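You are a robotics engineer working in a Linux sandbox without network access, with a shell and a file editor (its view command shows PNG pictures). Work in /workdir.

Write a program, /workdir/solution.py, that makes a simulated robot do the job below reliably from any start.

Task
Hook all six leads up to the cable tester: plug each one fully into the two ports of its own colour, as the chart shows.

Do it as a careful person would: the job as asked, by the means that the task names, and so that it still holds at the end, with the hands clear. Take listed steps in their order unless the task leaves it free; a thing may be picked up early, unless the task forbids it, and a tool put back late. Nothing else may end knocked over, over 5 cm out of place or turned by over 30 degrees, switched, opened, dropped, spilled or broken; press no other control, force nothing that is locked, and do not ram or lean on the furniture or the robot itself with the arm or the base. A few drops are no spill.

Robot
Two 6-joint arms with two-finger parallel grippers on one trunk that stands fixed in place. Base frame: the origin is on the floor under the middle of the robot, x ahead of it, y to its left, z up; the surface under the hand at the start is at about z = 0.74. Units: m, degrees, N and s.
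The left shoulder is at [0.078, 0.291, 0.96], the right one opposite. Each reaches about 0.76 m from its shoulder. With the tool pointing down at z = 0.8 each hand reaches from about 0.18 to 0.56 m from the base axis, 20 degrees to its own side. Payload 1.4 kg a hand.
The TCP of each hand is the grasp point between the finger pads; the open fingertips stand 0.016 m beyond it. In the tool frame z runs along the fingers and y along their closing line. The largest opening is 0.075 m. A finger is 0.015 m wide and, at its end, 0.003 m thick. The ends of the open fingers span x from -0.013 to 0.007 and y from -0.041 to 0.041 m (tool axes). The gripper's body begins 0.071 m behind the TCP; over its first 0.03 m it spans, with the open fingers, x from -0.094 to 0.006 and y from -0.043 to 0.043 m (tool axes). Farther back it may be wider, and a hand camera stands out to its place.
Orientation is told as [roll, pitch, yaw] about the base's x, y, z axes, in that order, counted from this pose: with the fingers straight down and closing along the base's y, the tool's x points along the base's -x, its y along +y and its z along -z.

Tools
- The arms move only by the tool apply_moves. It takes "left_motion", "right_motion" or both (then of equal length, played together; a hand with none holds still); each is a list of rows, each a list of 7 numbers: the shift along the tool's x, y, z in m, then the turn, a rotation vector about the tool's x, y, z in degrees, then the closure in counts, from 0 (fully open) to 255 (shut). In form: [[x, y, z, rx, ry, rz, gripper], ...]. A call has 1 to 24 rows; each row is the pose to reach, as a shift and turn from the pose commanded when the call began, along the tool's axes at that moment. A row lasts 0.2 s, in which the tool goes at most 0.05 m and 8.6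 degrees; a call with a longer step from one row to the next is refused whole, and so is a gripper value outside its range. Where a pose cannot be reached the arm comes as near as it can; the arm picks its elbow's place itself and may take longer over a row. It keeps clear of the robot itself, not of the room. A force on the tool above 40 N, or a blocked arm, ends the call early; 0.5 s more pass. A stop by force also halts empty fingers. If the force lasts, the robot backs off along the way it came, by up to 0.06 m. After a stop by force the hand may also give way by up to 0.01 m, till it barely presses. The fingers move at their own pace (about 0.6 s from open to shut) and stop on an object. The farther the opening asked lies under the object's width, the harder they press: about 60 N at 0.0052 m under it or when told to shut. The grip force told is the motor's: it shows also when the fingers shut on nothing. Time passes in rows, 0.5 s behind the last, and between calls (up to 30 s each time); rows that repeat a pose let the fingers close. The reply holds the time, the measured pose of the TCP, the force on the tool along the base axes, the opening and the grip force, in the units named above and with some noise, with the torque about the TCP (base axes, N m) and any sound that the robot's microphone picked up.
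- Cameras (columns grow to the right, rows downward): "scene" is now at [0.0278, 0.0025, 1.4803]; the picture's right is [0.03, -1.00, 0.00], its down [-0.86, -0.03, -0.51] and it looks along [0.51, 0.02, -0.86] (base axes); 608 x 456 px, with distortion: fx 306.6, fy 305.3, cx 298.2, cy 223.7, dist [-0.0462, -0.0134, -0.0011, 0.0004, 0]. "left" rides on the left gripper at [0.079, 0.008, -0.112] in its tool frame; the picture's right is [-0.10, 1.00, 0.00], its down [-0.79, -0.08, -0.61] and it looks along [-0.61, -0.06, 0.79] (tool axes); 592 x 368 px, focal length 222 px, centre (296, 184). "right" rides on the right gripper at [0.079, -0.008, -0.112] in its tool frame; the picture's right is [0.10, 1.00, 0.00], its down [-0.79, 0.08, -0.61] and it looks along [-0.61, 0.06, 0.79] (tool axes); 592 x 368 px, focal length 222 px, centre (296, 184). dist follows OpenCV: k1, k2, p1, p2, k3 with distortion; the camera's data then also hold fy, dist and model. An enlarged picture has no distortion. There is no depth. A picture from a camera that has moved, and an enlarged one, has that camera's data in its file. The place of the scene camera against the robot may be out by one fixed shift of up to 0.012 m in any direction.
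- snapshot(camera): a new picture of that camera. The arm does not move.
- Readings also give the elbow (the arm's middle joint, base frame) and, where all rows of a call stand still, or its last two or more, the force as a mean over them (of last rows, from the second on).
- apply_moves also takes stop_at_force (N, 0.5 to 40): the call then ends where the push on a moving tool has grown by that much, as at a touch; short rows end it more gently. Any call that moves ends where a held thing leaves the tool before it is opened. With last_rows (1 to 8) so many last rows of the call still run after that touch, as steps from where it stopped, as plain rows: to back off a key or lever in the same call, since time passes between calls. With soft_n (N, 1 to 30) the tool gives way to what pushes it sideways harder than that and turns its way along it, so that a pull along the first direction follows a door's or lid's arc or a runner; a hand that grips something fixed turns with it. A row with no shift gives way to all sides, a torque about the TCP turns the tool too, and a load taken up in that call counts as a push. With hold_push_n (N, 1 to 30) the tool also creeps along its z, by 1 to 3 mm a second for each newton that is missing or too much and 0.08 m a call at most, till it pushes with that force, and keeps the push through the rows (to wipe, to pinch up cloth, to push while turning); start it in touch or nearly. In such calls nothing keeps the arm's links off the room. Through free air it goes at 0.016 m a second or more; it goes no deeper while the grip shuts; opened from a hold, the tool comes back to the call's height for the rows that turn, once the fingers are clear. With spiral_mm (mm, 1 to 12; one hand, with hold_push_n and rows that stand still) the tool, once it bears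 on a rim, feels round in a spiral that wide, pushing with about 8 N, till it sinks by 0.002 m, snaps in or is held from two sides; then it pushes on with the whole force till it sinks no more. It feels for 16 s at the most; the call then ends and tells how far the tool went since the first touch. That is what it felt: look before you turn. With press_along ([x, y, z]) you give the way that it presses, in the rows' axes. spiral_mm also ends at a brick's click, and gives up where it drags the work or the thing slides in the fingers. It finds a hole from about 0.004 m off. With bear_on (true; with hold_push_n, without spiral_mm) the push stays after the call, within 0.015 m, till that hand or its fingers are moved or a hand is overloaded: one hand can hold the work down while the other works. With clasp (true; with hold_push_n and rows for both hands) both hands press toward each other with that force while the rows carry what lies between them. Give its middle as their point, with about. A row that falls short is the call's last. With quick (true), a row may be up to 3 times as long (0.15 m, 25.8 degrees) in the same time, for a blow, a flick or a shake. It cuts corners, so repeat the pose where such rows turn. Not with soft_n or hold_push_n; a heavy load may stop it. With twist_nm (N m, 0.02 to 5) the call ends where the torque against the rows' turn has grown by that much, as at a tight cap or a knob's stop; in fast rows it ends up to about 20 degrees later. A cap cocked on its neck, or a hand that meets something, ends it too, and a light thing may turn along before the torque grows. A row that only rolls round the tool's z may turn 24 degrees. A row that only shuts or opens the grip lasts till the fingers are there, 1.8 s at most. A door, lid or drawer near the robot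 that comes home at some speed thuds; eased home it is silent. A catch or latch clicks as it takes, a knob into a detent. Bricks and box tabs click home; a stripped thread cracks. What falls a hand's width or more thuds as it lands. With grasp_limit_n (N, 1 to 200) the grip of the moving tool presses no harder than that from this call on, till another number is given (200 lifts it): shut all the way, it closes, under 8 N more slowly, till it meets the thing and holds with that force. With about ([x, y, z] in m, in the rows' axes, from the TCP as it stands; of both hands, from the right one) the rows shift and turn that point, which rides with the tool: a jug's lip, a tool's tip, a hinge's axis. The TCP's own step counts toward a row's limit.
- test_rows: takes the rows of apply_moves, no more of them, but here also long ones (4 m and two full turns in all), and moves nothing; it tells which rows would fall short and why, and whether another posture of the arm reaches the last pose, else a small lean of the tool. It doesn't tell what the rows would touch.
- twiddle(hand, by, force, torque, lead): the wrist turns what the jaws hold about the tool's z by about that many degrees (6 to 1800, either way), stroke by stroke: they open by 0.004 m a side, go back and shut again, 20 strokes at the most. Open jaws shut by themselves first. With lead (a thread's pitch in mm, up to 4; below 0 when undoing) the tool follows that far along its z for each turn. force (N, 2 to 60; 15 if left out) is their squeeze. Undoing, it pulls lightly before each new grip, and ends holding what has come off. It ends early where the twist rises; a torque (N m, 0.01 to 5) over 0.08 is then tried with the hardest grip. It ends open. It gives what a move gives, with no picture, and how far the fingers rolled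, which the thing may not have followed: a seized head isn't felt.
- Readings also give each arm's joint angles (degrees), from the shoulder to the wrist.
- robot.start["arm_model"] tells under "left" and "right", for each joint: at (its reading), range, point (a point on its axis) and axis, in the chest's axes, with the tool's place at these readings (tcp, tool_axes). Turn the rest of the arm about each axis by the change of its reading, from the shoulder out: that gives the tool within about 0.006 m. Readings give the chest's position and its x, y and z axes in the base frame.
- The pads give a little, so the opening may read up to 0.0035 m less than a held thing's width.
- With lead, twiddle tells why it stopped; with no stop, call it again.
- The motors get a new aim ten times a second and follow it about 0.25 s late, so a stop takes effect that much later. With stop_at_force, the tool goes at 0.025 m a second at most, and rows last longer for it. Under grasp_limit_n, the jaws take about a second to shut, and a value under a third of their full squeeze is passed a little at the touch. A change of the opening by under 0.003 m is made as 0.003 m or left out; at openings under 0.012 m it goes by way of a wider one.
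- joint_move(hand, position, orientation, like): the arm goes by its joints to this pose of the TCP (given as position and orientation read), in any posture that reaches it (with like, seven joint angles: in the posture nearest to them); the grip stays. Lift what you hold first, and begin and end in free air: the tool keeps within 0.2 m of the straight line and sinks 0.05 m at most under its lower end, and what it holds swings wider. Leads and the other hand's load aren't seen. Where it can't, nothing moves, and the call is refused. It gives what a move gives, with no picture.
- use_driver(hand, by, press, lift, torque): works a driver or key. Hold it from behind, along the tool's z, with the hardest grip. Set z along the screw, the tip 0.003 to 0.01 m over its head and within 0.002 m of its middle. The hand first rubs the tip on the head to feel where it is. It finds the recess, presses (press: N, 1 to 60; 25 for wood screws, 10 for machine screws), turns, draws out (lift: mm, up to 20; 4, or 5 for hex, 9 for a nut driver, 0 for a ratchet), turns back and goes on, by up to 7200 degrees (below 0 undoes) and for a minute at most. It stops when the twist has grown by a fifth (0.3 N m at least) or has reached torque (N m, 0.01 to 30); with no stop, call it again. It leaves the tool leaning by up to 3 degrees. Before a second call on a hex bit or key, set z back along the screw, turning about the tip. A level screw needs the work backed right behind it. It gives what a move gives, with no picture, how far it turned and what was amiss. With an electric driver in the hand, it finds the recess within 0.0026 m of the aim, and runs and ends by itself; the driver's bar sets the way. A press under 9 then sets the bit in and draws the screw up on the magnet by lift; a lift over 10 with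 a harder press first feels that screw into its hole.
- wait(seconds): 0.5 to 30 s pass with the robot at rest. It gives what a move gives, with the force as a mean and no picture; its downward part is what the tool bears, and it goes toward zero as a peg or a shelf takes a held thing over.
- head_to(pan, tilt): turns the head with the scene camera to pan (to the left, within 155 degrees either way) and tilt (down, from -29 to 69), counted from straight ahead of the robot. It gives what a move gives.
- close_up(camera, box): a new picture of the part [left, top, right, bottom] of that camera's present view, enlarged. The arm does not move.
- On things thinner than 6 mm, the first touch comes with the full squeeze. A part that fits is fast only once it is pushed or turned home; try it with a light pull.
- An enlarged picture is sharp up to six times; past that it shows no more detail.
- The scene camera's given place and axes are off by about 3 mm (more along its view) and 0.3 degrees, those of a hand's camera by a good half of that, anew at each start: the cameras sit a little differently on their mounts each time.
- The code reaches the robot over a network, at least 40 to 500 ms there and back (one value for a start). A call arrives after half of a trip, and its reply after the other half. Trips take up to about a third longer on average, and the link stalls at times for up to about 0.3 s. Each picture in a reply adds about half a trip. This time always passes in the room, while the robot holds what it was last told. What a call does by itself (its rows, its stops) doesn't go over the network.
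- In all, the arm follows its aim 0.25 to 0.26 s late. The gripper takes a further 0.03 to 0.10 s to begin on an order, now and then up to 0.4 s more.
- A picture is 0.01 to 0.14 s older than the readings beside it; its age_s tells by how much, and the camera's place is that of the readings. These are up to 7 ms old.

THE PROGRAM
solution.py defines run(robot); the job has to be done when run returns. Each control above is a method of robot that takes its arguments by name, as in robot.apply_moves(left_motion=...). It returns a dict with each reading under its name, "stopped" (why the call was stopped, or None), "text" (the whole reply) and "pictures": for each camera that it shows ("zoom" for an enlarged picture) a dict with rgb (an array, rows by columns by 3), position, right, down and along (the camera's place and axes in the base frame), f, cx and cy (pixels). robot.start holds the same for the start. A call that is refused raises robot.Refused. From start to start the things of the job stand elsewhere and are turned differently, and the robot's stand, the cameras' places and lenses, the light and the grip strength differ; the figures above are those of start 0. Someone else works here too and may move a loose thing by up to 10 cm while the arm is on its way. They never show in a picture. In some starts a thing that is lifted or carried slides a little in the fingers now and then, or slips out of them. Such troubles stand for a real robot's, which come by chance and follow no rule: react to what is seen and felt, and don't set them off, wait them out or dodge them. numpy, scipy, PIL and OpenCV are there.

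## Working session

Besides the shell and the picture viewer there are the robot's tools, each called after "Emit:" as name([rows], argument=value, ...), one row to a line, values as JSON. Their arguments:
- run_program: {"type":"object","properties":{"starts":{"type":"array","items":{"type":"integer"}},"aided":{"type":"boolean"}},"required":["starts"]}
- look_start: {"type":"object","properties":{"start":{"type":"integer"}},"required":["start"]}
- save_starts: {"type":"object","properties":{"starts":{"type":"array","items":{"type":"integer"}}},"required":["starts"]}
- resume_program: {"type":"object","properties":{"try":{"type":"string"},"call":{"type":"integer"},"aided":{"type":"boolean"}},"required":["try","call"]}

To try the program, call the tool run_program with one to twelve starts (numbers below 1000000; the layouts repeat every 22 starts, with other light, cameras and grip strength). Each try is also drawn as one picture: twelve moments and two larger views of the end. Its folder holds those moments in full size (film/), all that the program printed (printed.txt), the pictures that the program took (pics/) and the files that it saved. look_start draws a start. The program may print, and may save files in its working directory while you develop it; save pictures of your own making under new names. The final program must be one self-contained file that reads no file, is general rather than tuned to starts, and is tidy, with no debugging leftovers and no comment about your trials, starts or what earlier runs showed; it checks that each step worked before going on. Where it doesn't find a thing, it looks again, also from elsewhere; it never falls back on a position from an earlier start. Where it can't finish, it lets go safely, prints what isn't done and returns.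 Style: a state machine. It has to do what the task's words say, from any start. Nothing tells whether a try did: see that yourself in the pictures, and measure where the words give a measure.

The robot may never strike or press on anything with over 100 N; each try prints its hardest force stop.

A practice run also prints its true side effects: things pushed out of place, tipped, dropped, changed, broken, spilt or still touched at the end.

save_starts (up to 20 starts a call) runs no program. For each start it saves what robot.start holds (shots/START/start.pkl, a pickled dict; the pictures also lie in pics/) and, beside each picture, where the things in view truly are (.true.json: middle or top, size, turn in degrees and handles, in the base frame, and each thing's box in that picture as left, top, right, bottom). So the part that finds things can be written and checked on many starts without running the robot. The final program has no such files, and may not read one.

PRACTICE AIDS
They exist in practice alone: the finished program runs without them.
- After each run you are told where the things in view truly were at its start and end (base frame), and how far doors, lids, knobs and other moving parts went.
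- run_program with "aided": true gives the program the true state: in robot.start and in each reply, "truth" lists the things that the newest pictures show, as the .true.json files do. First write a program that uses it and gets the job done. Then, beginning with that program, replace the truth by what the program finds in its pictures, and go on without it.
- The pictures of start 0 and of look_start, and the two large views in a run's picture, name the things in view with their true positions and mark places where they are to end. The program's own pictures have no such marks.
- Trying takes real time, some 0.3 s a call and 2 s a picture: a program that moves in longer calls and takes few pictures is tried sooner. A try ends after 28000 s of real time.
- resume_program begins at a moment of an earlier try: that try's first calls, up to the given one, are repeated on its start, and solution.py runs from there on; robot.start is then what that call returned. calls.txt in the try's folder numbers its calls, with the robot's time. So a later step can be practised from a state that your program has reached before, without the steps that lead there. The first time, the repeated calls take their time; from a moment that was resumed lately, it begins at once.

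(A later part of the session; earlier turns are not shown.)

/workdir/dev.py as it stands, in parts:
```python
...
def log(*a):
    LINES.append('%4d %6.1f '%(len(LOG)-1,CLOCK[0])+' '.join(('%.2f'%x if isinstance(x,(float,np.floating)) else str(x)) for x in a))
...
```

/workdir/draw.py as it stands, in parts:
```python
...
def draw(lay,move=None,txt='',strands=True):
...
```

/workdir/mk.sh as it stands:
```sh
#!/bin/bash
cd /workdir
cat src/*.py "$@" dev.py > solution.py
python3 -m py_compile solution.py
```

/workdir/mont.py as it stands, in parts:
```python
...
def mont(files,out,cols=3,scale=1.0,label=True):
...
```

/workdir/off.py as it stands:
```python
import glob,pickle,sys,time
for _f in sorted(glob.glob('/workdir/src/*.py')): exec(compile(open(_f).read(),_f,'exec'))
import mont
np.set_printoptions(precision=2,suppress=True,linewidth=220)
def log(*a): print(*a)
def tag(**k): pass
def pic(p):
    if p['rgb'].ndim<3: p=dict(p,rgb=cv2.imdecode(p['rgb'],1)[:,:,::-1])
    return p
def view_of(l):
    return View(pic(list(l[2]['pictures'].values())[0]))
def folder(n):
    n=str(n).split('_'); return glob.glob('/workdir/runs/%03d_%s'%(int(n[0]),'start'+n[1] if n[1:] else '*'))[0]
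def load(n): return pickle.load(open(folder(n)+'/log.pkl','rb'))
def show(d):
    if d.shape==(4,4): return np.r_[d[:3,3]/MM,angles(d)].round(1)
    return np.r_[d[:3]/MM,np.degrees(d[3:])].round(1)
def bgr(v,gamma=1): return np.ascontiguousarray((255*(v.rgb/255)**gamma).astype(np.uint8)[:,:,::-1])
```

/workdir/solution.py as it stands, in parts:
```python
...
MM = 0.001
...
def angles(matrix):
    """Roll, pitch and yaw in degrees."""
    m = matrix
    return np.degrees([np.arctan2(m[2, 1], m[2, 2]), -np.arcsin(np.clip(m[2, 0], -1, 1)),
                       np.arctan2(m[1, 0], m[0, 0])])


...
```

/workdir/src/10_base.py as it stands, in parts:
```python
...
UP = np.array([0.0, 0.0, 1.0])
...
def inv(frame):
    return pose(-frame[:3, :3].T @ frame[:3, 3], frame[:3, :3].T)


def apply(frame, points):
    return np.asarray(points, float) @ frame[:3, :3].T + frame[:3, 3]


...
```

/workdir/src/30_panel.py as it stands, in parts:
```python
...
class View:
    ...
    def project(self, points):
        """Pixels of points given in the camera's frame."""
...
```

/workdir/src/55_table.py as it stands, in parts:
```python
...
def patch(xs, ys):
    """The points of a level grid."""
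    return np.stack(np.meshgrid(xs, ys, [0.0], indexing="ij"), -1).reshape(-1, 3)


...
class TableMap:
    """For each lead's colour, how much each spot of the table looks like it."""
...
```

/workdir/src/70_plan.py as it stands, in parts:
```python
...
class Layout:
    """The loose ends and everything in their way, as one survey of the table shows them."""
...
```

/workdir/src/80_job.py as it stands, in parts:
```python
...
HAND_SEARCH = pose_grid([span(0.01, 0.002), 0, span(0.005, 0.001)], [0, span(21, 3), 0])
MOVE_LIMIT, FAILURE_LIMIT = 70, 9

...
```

View /workdir/v/a.png

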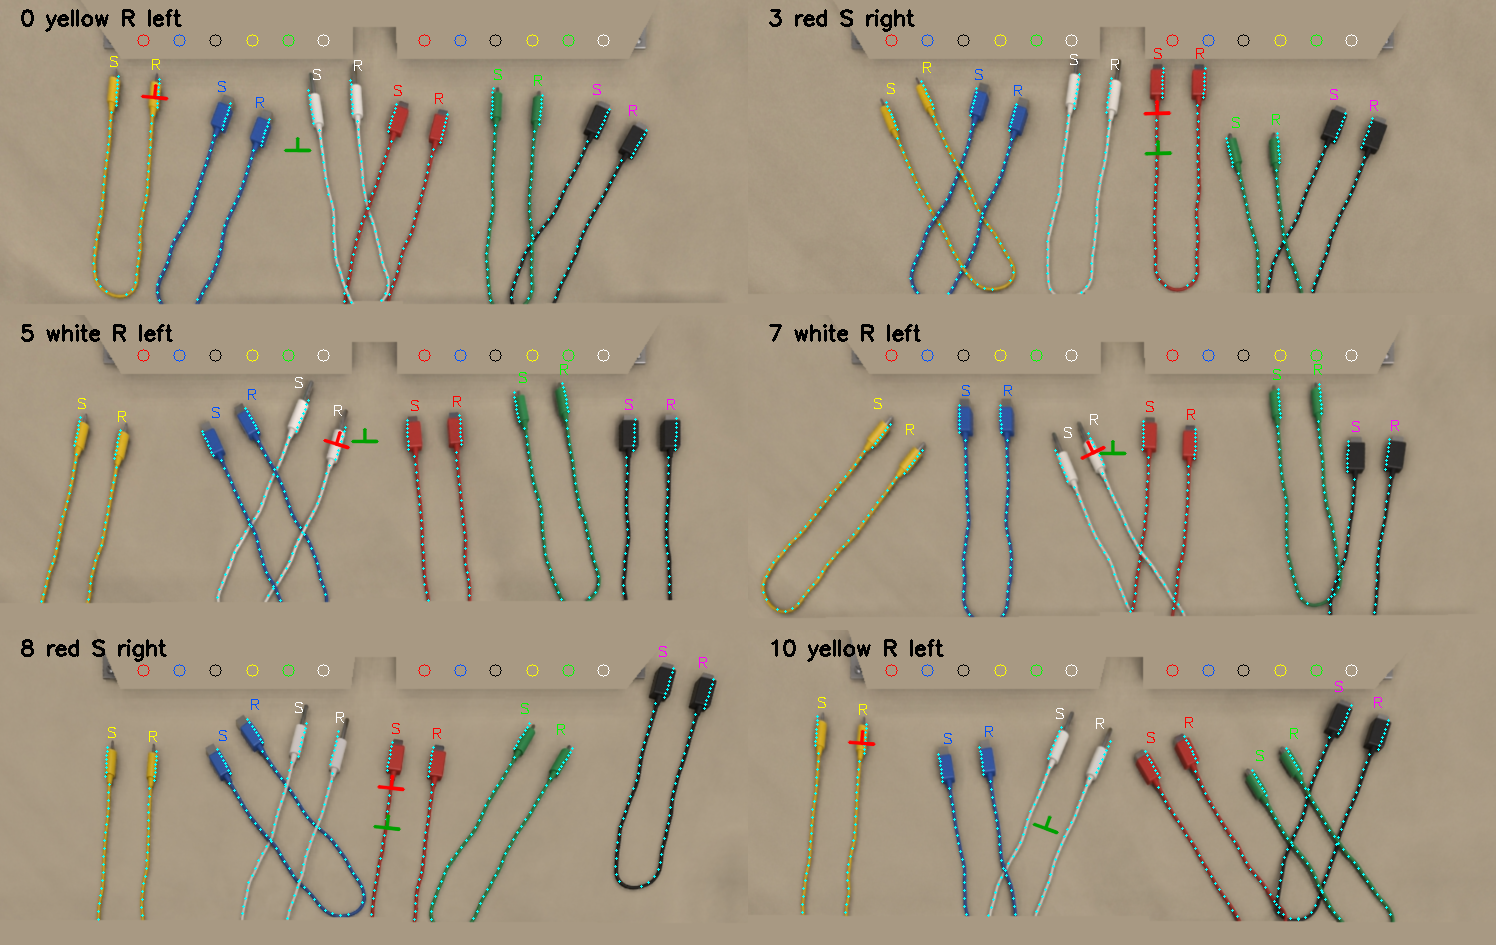

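```bash
cd /workdir && cat >> dev.py <<'E'
def show(d):
    if d.shape==(4,4): return np.r_[d[:3,3]/MM,angles(d)].round(1)
    return np.r_[d[:3]/MM,np.degrees(d[3:])].round(1)
E
sed -i 's/^MOVE_LIMIT, FAILURE_LIMIT = 70, 9/MOVE_LIMIT, FAILURE_LIMIT = 26, 9/' src/80_job.py && ./mk.sh && wc -l solution.py
```

```text
1471 solution.py
```

Emit:
run_program(starts=[0,1,2,3], aided=true)

```text
start 0: the program ran to its end; ended at 603 s after 568 calls; force stops 0; side effects: none; picture: runs/013_start0/film.png
truly, at the start (base frame, m): white lead middle [0.341, 0.076, 0.743]; white plug middle [0.49, 0.124, 0.747], turned -81.0 degrees; white plug middle [0.501, 0.073, 0.747], turned -87.0 degrees; yellow lead middle [0.359, 0.368, 0.742]; yellow plug middle [0.507, 0.377, 0.746], turned -97.0 degrees; yellow plug middle [0.501, 0.326, 0.746], turned -97.0 degrees; green lead middle [0.34, -0.122, 0.743]; green plug middle [0.485, -0.103, 0.746], turned -93.0 degrees; green plug middle [0.48, -0.154, 0.746], turned -96.0 degrees; blue lead middle [0.329, 0.268, 0.742]; blue plug middle [0.473, 0.241, 0.747], turned -111.0 degrees; blue plug middle [0.455, 0.192, 0.747], turned -111.0 degrees; red lead middle [0.324, 0.037, 0.743]; red plug middle [0.467, 0.021, 0.746], turned -109.0 degrees; red plug middle [0.457, -0.03, 0.746], turned -104.0 degrees; black lead middle [0.324, -0.186, 0.743]
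truly, at the end (base frame, m): white lead middle [0.435, -0.043, 0.758]; white plug middle [0.547, 0.112, 0.782], turned -90.0 degrees; white plug middle [0.546, -0.237, 0.782], turned -91.0 degrees; yellow lead middle [0.431, 0.02, 0.763]; yellow plug middle [0.542, 0.202, 0.782], turned -89.0 degrees; yellow plug middle [0.542, -0.147, 0.782], turned -91.0 degrees; green lead middle [0.436, -0.005, 0.759]; green plug middle [0.54, 0.158, 0.782], turned -91.0 degrees; green plug middle [0.539, -0.192, 0.782], turned -92.0 degrees; blue lead middle [0.435, 0.11, 0.755]; blue plug middle [0.542, 0.292, 0.782], turned -89.0 degrees; blue plug middle [0.541, -0.058, 0.782], turned -90.0 degrees; red lead middle [0.453, 0.14, 0.766]; red plug middle [0.538, 0.337, 0.782], turned -89.0 degrees; red plug middle [0.538, -0.013, 0.782], turned -90.0 degrees; black lead middle [0.372, -0.104, 0.752]
Not plugged in: black SEND
real 891 cpu 37

start 1: the program ran to its end; ended at 748 s after 577 calls; force stops 0; side effects: none; picture: runs/013_start1/film.png
truly, at the start (base frame, m): white lead middle [0.277, 0.002, 0.742]; white plug middle [0.426, 0.058, 0.747], turned -79.0 degrees; white plug middle [0.436, 0.007, 0.747], turned -79.0 degrees; yellow lead middle [0.316, 0.4, 0.742]; yellow plug middle [0.461, 0.373, 0.746], turned -111.0 degrees; yellow plug middle [0.443, 0.324, 0.746], turned -111.0 degrees; green lead middle [0.292, -0.233, 0.742]; green plug middle [0.428, -0.179, 0.746], turned -79.0 degrees; green plug middle [0.438, -0.23, 0.746], turned -79.0 degrees; blue lead middle [0.299, 0.272, 0.742]; blue plug middle [0.43, 0.204, 0.747], turned -128.0 degrees; blue plug middle [0.398, 0.163, 0.747], turned -128.0 degrees; red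 lead middle [0.305, -0.146, 0.742]; red plug middle [0.432, -0.073, 0.746], turned -70.0 degrees; red plug middle [0.449, -0.122, 0.746], turned -70.0 degrees; black lead middle [0.317, -0.409, 0.742]
truly, at the end (base frame, m): white lead middle [0.378, -0.109, 0.757]; white plug middle [0.497, 0.062, 0.782], turned -90.0 degrees; white plug middle [0.497, -0.288, 0.782], turned -90.0 degrees; yellow lead middle [0.381, -0.022, 0.765]; yellow plug middle [0.491, 0.152, 0.782], turned -90.0 degrees; yellow plug middle [0.492, -0.198, 0.782], turned -90.0 degrees; green lead middle [0.382, -0.068, 0.758]; green plug middle [0.49, 0.107, 0.782], turned -89.0 degrees; green plug middle [0.489, -0.242, 0.782], turned -91.0 degrees; blue lead middle [0.383, 0.071, 0.759]; blue plug middle [0.492, 0.242, 0.782], turned -90.0 degrees; blue plug middle [0.491, -0.108, 0.782], turned -91.0 degrees; red lead middle [0.383, 0.099, 0.759]; red plug middle [0.488, 0.287, 0.782], turned -89.0 degrees; red plug middle [0.488, -0.063, 0.782], turned -90.0 degrees; black lead middle [0.311, 0.084, 0.762]
Not plugged in: black RETURN
real 832 cpu 45

start 2: the program ran to its end; ended at 616 s after 543 calls; force stops 2, the hardest at 41 N; side effects: none; picture: runs/013_start2/film.png
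truly, at the start (base frame, m): white lead middle [0.286, -0.061, 0.742]; white plug middle [0.441, -0.089, 0.747], turned -110.0 degrees; white plug middle [0.425, -0.137, 0.747], turned -110.0 degrees; yellow lead middle [0.307, 0.224, 0.742]; yellow plug middle [0.454, 0.216, 0.746], turned -103.0 degrees; yellow plug middle [0.442, 0.166, 0.746], turned -103.0 degrees; green lead middle [0.28, -0.347, 0.742]; green plug middle [0.415, -0.291, 0.746], turned -77.0 degrees; green plug middle [0.426, -0.341, 0.746], turned -77.0 degrees; blue lead middle [0.293, 0.03, 0.742]; blue plug middle [0.433, 0.075, 0.747], turned -81.0 degrees; blue plug middle [0.44, 0.024, 0.747], turned -84.0 degrees; red lead middle [0.289, -0.221, 0.742]; red plug middle [0.434, -0.197, 0.746], turned -91.0 degrees; red plug middle [0.433, -0.249, 0.746], turned -91.0 degrees; black lead middle [0.305, -0.491, 0.742]
truly, at the end (base frame, m): white lead middle [0.379, -0.249, 0.758]; white plug middle [0.496, -0.088, 0.782], turned -90.0 degrees; white plug middle [0.497, -0.437, 0.782], turned -90.0 degrees; yellow lead middle [0.383, -0.165, 0.763]; yellow plug middle [0.492, 0.002, 0.782], turned -90.0 degrees; yellow plug middle [0.492, -0.347, 0.782], turned -90.0 degrees; green lead middle [0.384, -0.213, 0.757]; green plug middle [0.49, -0.043, 0.782], turned -90.0 degrees; green plug middle [0.49, -0.392, 0.782], turned -90.0 degrees; blue lead middle [0.383, -0.082, 0.76]; blue plug middle [0.491, 0.092, 0.782], turned -90.0 degrees; blue plug middle [0.491, -0.257, 0.782], turned -91.0 degrees; red lead middle [0.404, -0.069, 0.766]; red plug middle [0.488, 0.137, 0.782], turned -89.0 degrees; red plug middle [0.488, -0.213, 0.782], turned -90.0 degrees; black lead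 middle [0.377, -0.135, 0.763]
real 840 cpu 30

start 3: the program ran to its end; ended at 944 s after 610 calls; force stops 0; side effects: none; picture: runs/013_start3/film.png
truly, at the start (base frame, m): white lead middle [0.356, 0.058, 0.742]; white plug middle [0.514, 0.061, 0.747], turned -98.0 degrees; white plug middle [0.507, 0.009, 0.747], turned -98.0 degrees; yellow lead middle [0.354, 0.206, 0.744]; yellow plug middle [0.471, 0.293, 0.746], turned -68.0 degrees; yellow plug middle [0.498, 0.248, 0.746], turned -66.0 degrees; green lead middle [0.287, -0.192, 0.744]; green plug middle [0.428, -0.14, 0.746], turned -76.0 degrees; green plug middle [0.428, -0.192, 0.746], turned -85.0 degrees; blue lead middle [0.344, 0.206, 0.744]; blue plug middle [0.488, 0.179, 0.747], turned -107.0 degrees; blue plug middle [0.47, 0.13, 0.747], turned -108.0 degrees; red lead middle [0.369, -0.069, 0.742]; red plug middle [0.513, -0.044, 0.746], turned -90.0 degrees; red plug middle [0.513, -0.096, 0.746], turned -90.0 degrees; black lead middle [0.319, -0.236, 0.742]
truly, at the end (base frame, m): white lead middle [0.481, -0.078, 0.772]; white plug middle [0.547, 0.062, 0.782], turned -90.0 degrees; white plug middle [0.547, -0.287, 0.782], turned -91.0 degrees; yellow lead middle [0.418, 0.085, 0.75]; yellow plug middle [0.542, 0.152, 0.782], turned -89.0 degrees; yellow plug middle [0.475, 0.201, 0.748], turned -15.0 degrees; green lead middle [0.44, -0.063, 0.759]; green plug middle [0.54, 0.107, 0.782], turned -90.0 degrees; green plug middle [0.54, -0.243, 0.782], turned -90.0 degrees; blue lead middle [0.455, 0.069, 0.76]; blue plug middle [0.54, 0.241, 0.782], turned -88.0 degrees; blue plug middle [0.541, -0.107, 0.782], turned -92.0 degrees; red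 lead middle [0.401, -0.019, 0.756]; red plug middle [0.452, -0.01, 0.749], turned -169.0 degrees; red plug middle [0.538, -0.063, 0.781], turned -90.0 degrees; black lead middle [0.431, 0.003, 0.757]
Not plugged in: red SEND, yellow RETURN
real 1376 cpu 41
```

```bash
cd /workdir && cat > rev.py <<'E'
# usage: rev.py run cols scale [first last | list]
from draw import *
def layouts(L):
    for i,l in enumerate(L):
        if 'to_camera' in l[3]: yield i,l[3]
def build(L,i):
    t=L[i][3]; return Layout(TableMap([view_of(l) for l in L[i+1-t['views']:i+1]],t['to_camera']),t['seated'])
def parse(args): return [i for a in args for i in (range(int(a.split('-')[0]),int(a.split('-')[1])+1) if '-' in a else [int(a)])]
if __name__=='__main__':
    L=load(sys.argv[1]); ims=[]; want=parse(sys.argv[4:]); import os
    for k,(i,t) in enumerate(layouts(L)):
        if want and k not in want: continue
        ims.append(draw(build(L,i),t.get('move'),'%d'%k,strands=bool(os.environ.get('S'))))
    mont.mont(ims,'v/a.png',int(sys.argv[2]),float(sys.argv[3]))
E
cat > sm.sh <<'E'
#!/bin/bash
# one line per move
for d in "$@"; do echo "## $d"; python3 - $d <<'P'
import sys,re
out=[]
for l in open(sys.argv[1]+'/log.txt'):
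    b=re.sub(r'\s+',' ',l[11:]).strip()
    if b.startswith('====='):
        w=b.split(); out.append('\n%s@%s %s-%s %s %s'%(w[1],l[:4].strip(),w[2],w[3][0],w[4][0],w[5]))
    elif b.startswith('FAILED'): out.append(' F:'+b[10:])
    elif b.startswith(('WITHDRAW','LOOK AGAIN','GIVE UP','FINISHED','SLACK','put back','NOTE')): out.append(' '+b[:60 if b.startswith('NOTE') else 8])
    elif b.startswith('>>'): out.append(' '+' '.join(re.findall(r"heard: ([^']*)",b))+(' BLOCK' if 'blocked' in b else ' STOP' if 'stopped' in b else ''))
    elif 'Error' in l or 'Refused' in l: out.append(' '+l.strip())
s=''.join(out); s=re.sub(r'\n(\d+)@\d+ (\w\w\w)\w*-(\w) \w PLUG +snap( BLOCK)?(?=\n)',r' |\2\3',s)
print(s)
P
done
E
chmod +x sm.sh; ./sm.sh runs/013_*; python3 rev.py 13_0 3 .8 0-17
```

```text
## runs/013_start0
 |whiS |redR |bluS |greR |bluR |greS |redS
7@241 white-R l TUG |whiR
9@295 black-S l TUG
10@310 yellow-R l TUG
11@325 black-S l TUG
12@340 yellow-R l SHIFT |yelS
14@385 yellow-R l SHIFT |yelR
16@435 black-S l TUG F:take_cable |blaR
18@477 black-S l TUG 
19@492 black-S r TUG
20@507 black-S r TUG    F:take_cable
21@521 black-S r TUG    F:take_cable
22@535 black-S r TUG    F:take_cable
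23@549 black-S r TUG 
24@564 black-S r TUG GIVE UP
## runs/013_start1
 |whiS |bluS |greR |greS |whiR
5@185 red-S r SHIFT |redR |redS |bluR
9@295 black-S r SHIFT  thud
10@310 yellow-R l SHIFT  thud |yelS
12@355 yellow-R r PLUG WITHDRAW snap
13@403 black-S r SHIFT  thud
14@418 black-R r PLUG   F:take_plug
15@429 black-R l TUG     F:take_cable  
16@444 black-R l TUG    F:take_cable  
17@460 black-R r PLUG   F:take_plug 
18@471 black-R r PLUG   F:take_plug 
19@482 black-S r SHIFT   F:take_plug 
20@493 black-R l TUG     F:take_cable   
21@508 black-R r PLUG   F:take_plug
22@519 black-R r PLUG   F:take_plug |blaS
24@558 black-R l TUG    F:take_cable
25@573 black-R r PLUG GIVE UP
## runs/013_start2

0@25 white-S r PLUG WITHDRAW snap |bluS |greR
3@159 white-R r PLUG WITHDRAW snap
4@224 green-S r PLUG  STOP snap
5@256 red-S r SHIFT
6@271 red-R r PLUG WITHDRAW snap
7@312 red-S l PLUG   STOP F:take_plug |bluR |redS
10@387 yellow-R l SHIFT  thud |yelS |yelR
13@460 black-S r SHIFT  |blaR
15@503 black-S r PLUG snap FINISHED
## runs/013_start3
 |whiS |greR |greS
3@124 red-S r SHIFT |redR |bluS |bluR
7@229 white-R r PLUG WITHDRAW snap
8@294 red-S r TUG F:take_cable
9@308 yellow-R l TUG
10@323 black-S r SHIFT |blaR
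12@368 black-S r SHIFT
13@383 black-S r SHIFT |blaS
15@430 red-S r TUG  STOP
16@445 yellow-R l TUG
17@460 red-S l TUG F:take_cable
18@474 yellow-R l TUG
19@489 red-S l TUG
20@504 yellow-R r TUG F:take_cable
21@518 red-S l TUG
22@533 yellow-R l TUG F:take_cable |yelS
24@576 red-S l TUG
25@591 yellow-R r TUG GIVE UP
```

View /workdir/v/a.png

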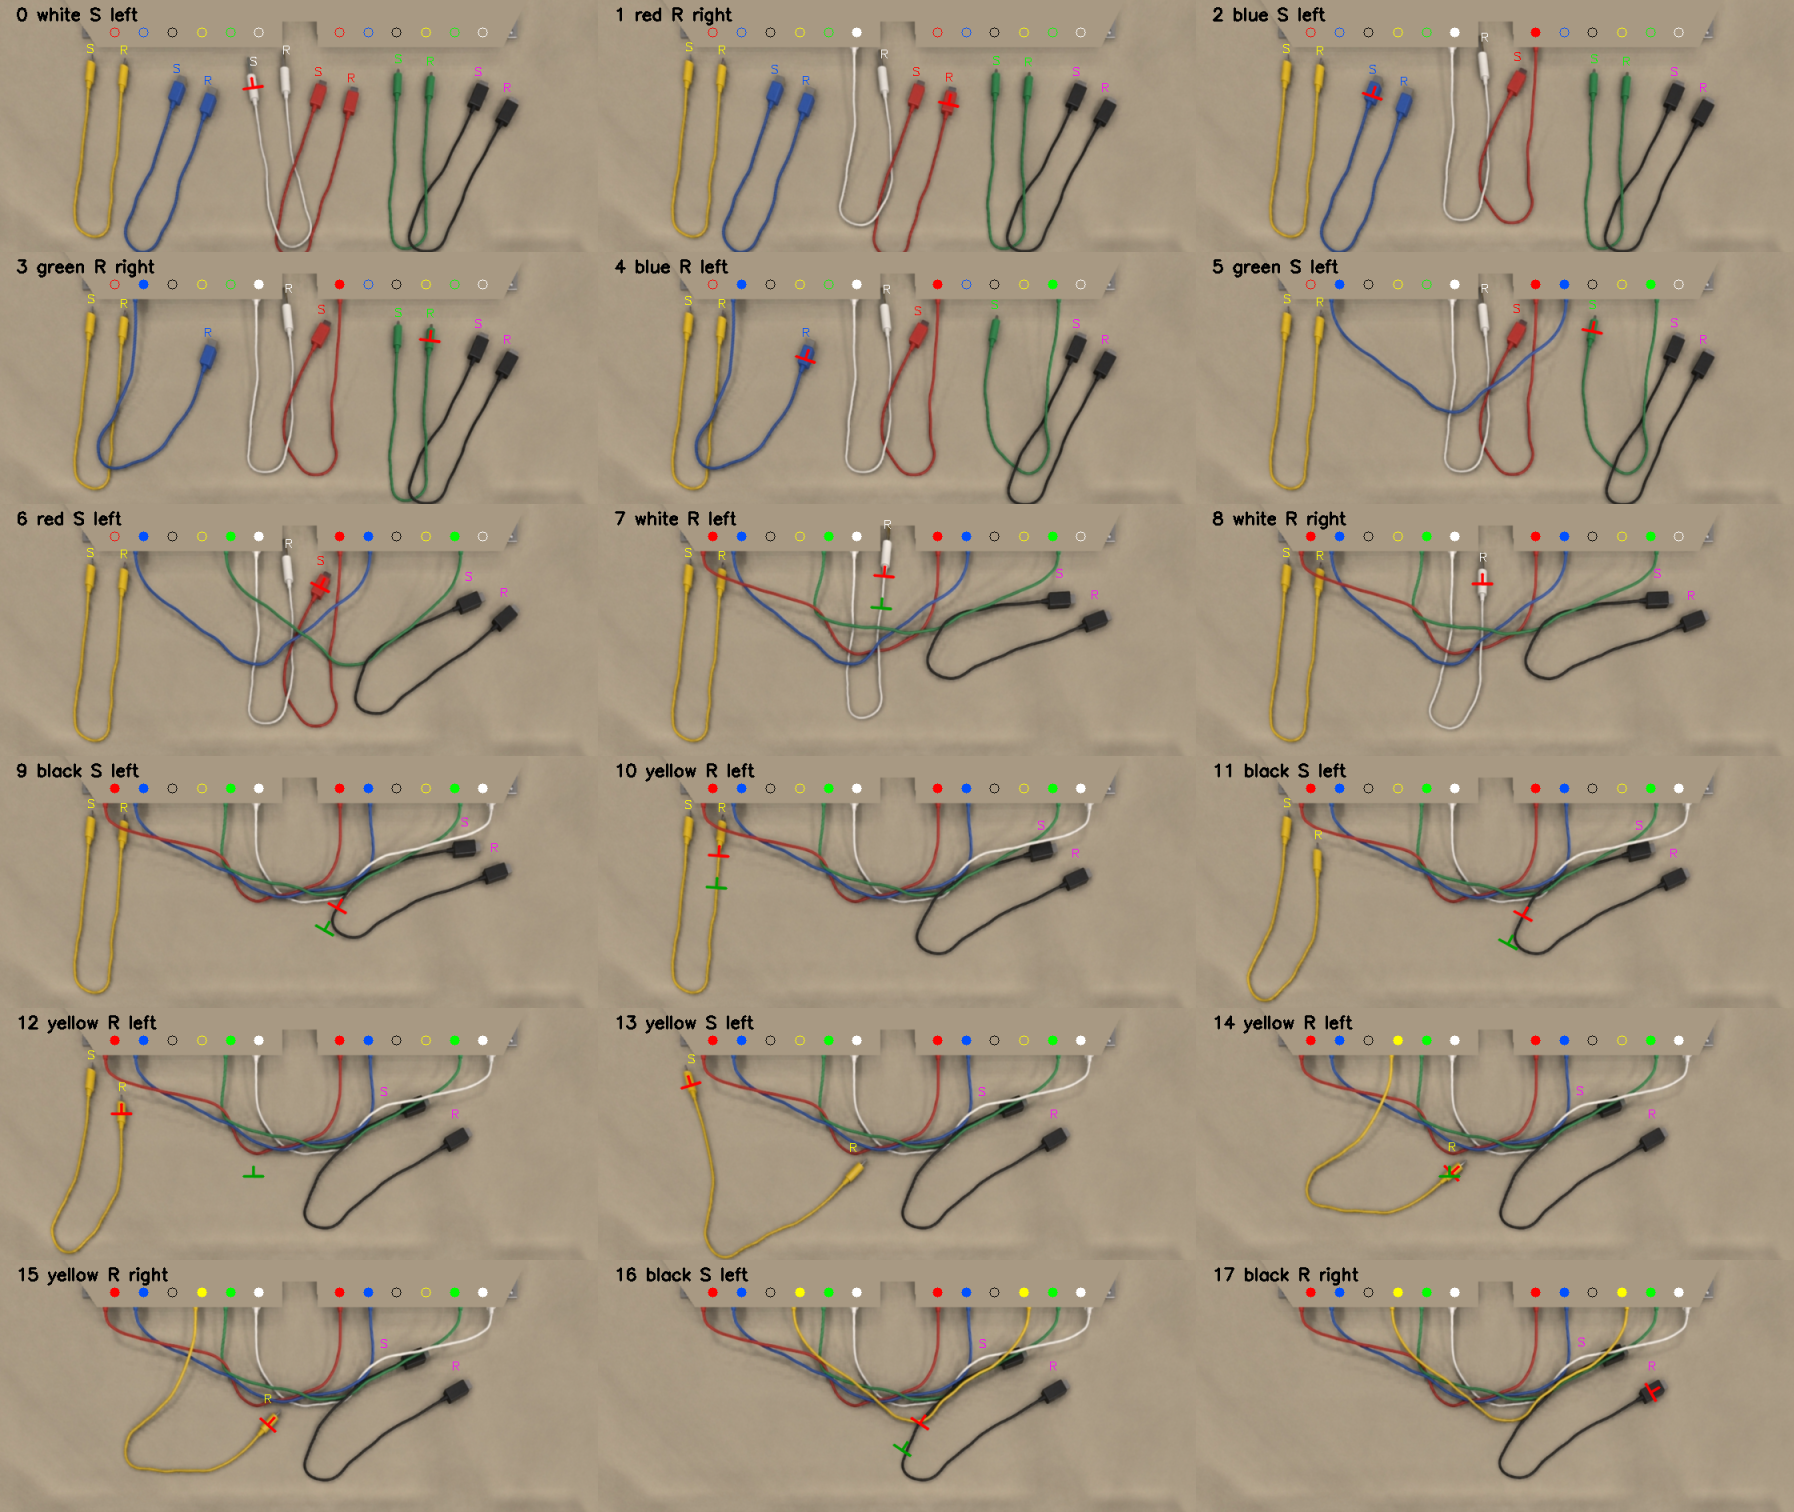

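```bash
cd /workdir && python3 rev.py 13_1 3 .8 0 3 4 5 6 7 8 9 10 11 12 13 14 15 16 18 23 24 && cp v/a.png v/b.png && python3 rev.py 13_3 3 .8 0 2-15 16 20 24
```

```text
(no output)
```

View /workdir/v/b.png

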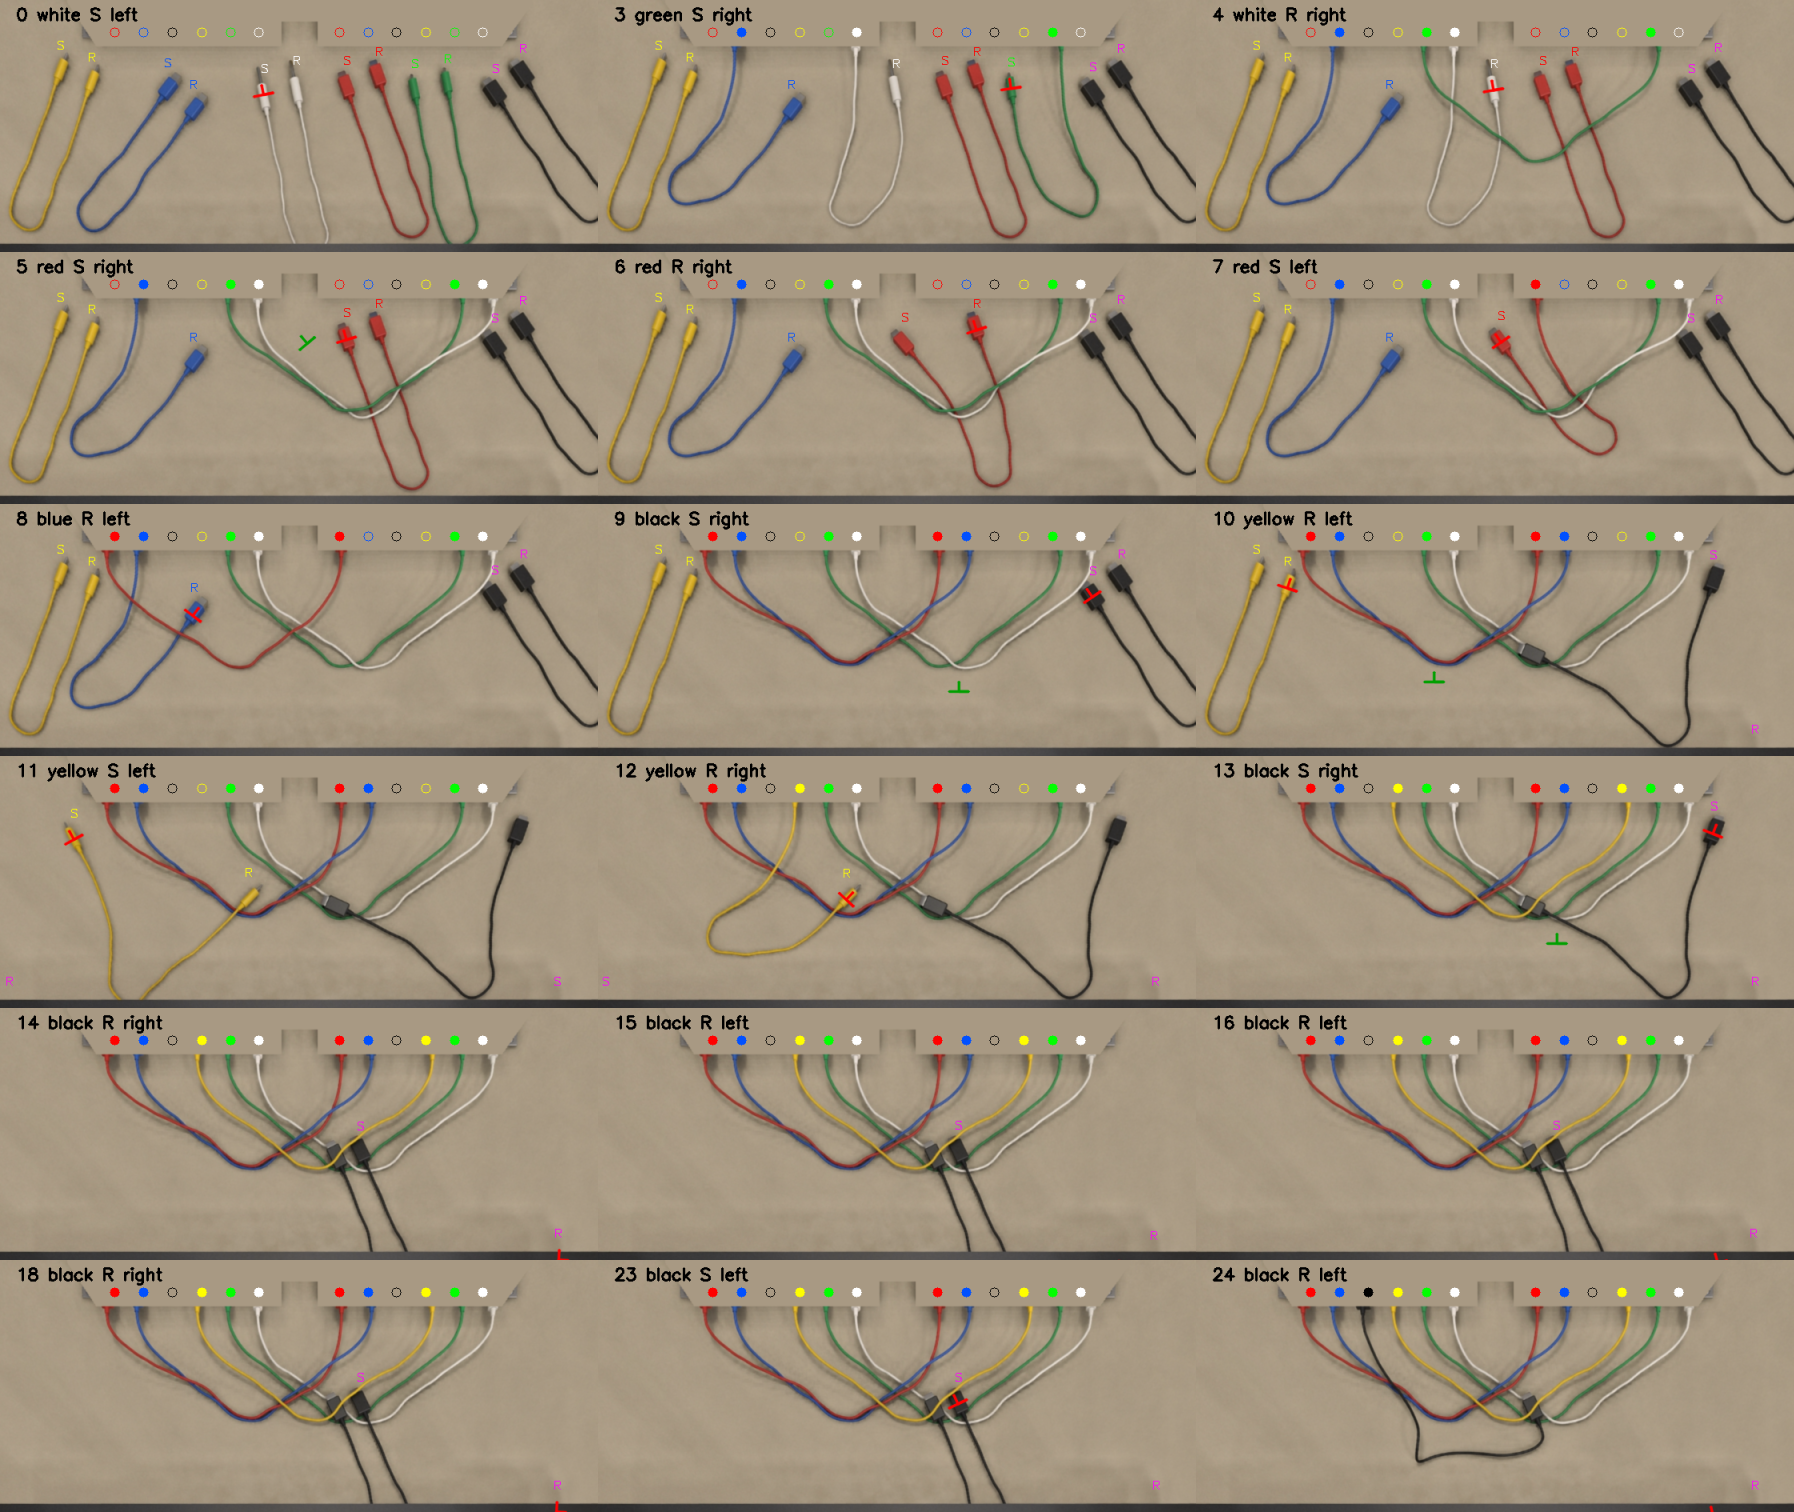

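View /workdir/v/a.png

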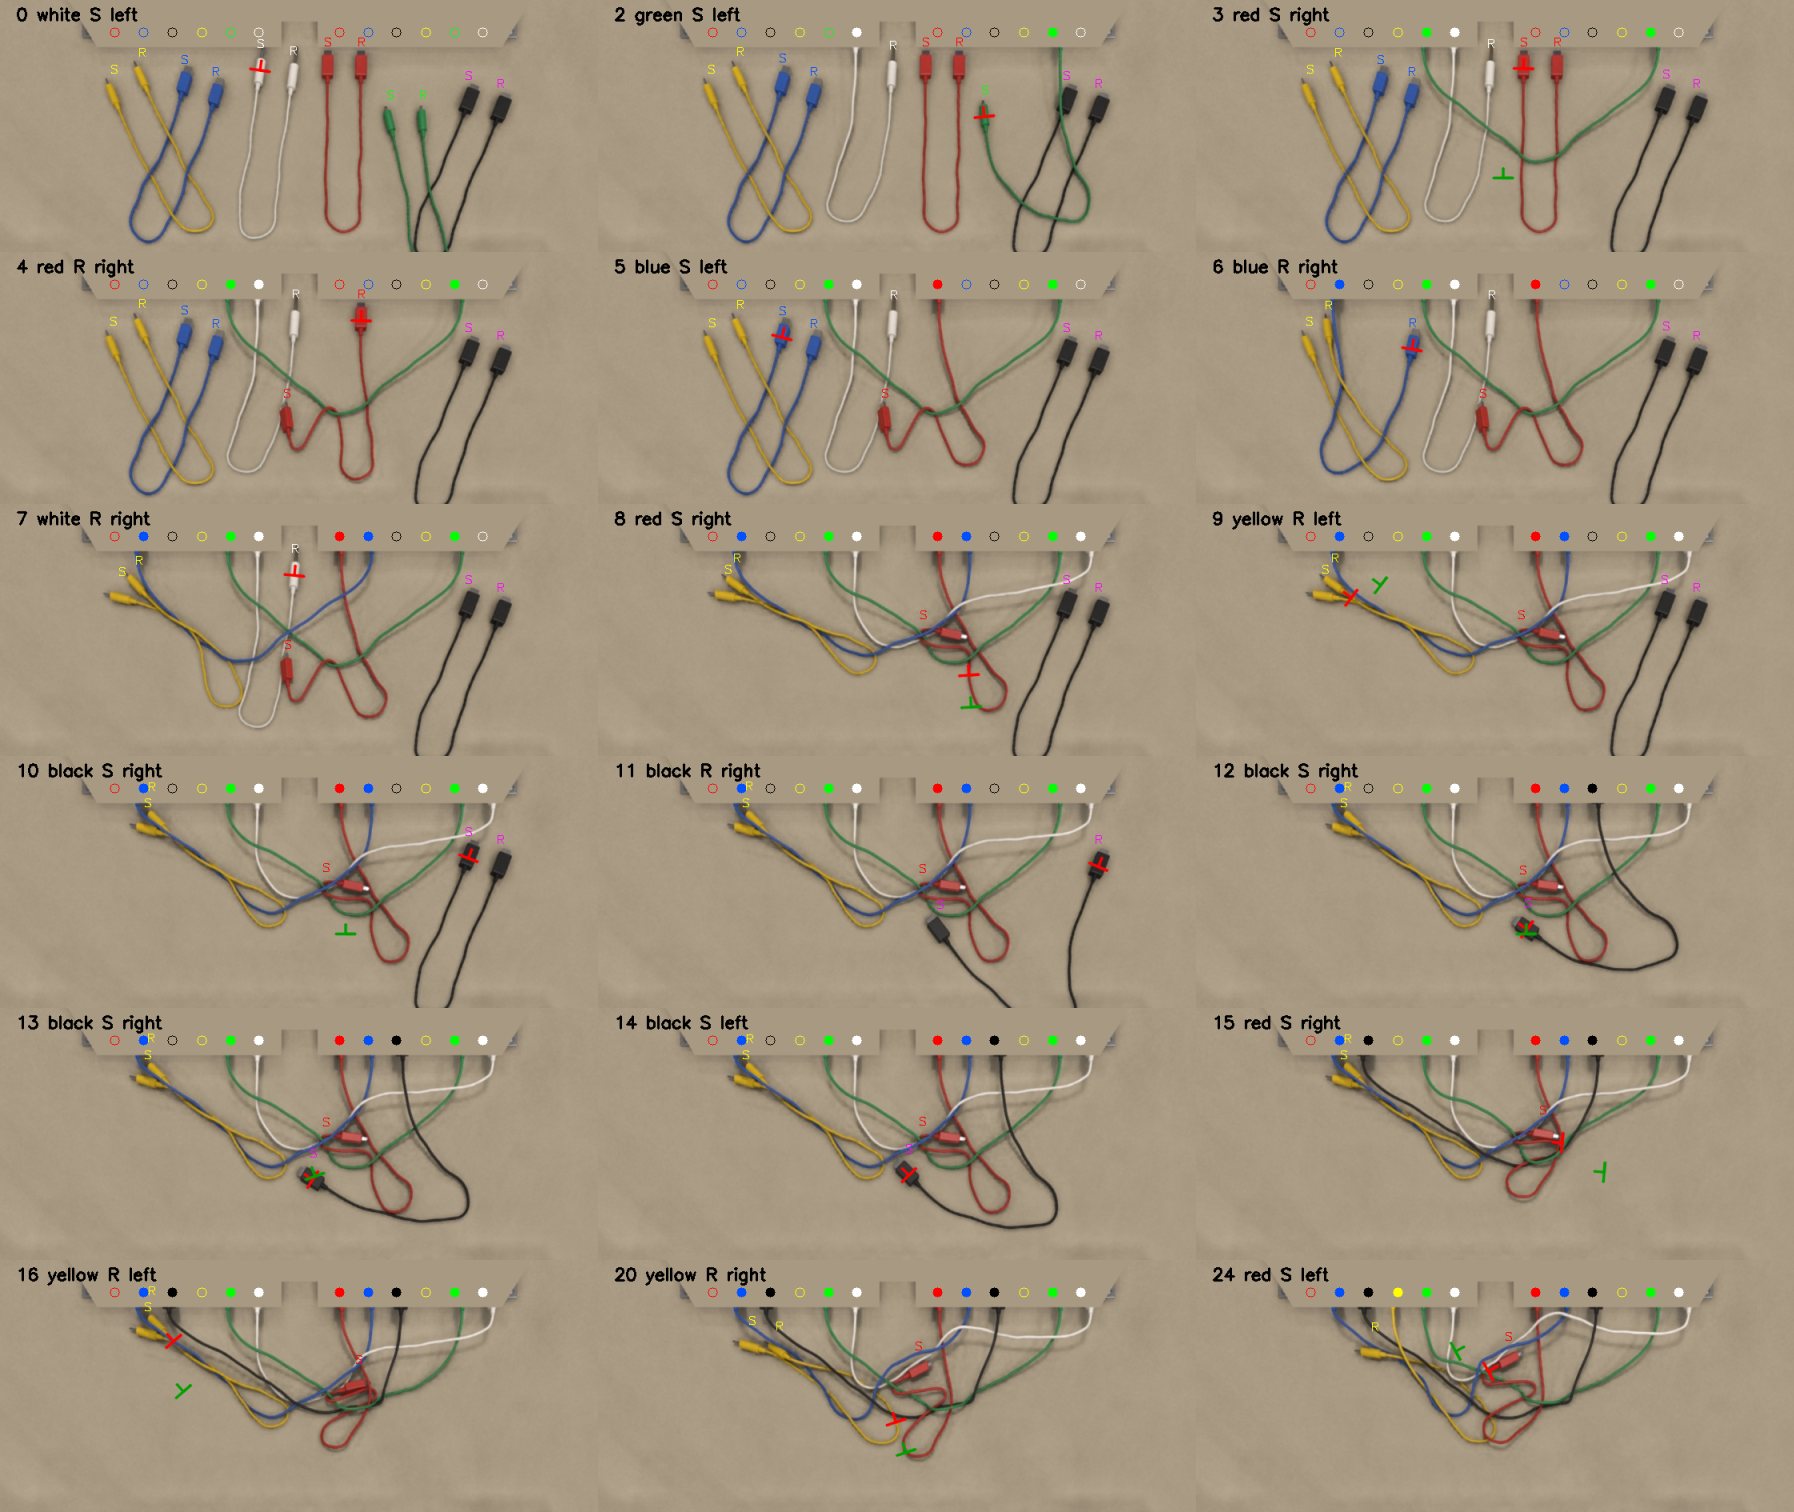

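```bash
cd /workdir && cat > t11.py <<'E'
from rev import *
ims=[]
for run,x,y in (('13_0',-.23,0.02),('13_0',-.24,-.2),('13_3',-.2,.2),('13_3',-.26,-.2),('13_2',-.25,.14),('9_5',-.2,.13),('9_6',-.22,.02),('9_7',-.22,-.02),('9_7',-.22,-.25),('9_8',-.2,.1),('9_9',-.2,.3),('9_10',-.2,-.24)):
    L=load(run)
    if run[0]=='9': base=L[7][3]['base']; views=[view_of(l) for l in L[7:10]]; T=inv(base@views[0].read)
    else: i,t=next(layouts(L)); views=[view_of(l) for l in L[i-2:i+1]]; T=t['to_camera']
    v=views[int(np.argmin(np.abs(np.array([.3,0,-.3])-y)))]
    g=np.linspace(.1,-.1,400); P=patch(x+g,y+g*.8).reshape(400,400,3)
    im=cv2.remap(bgr(v,.8),v.project(apply(T,P)).astype(np.float32),None,cv2.INTER_CUBIC); im=cv2.resize(im,(320,400)); cv2.putText(im,run,(4,22),0,.7,(0,0,0),2); ims.append(im)
mont.mont(ims,'v/a.png',6,1)
E
python3 t11.py
```

```text
(no output)
```

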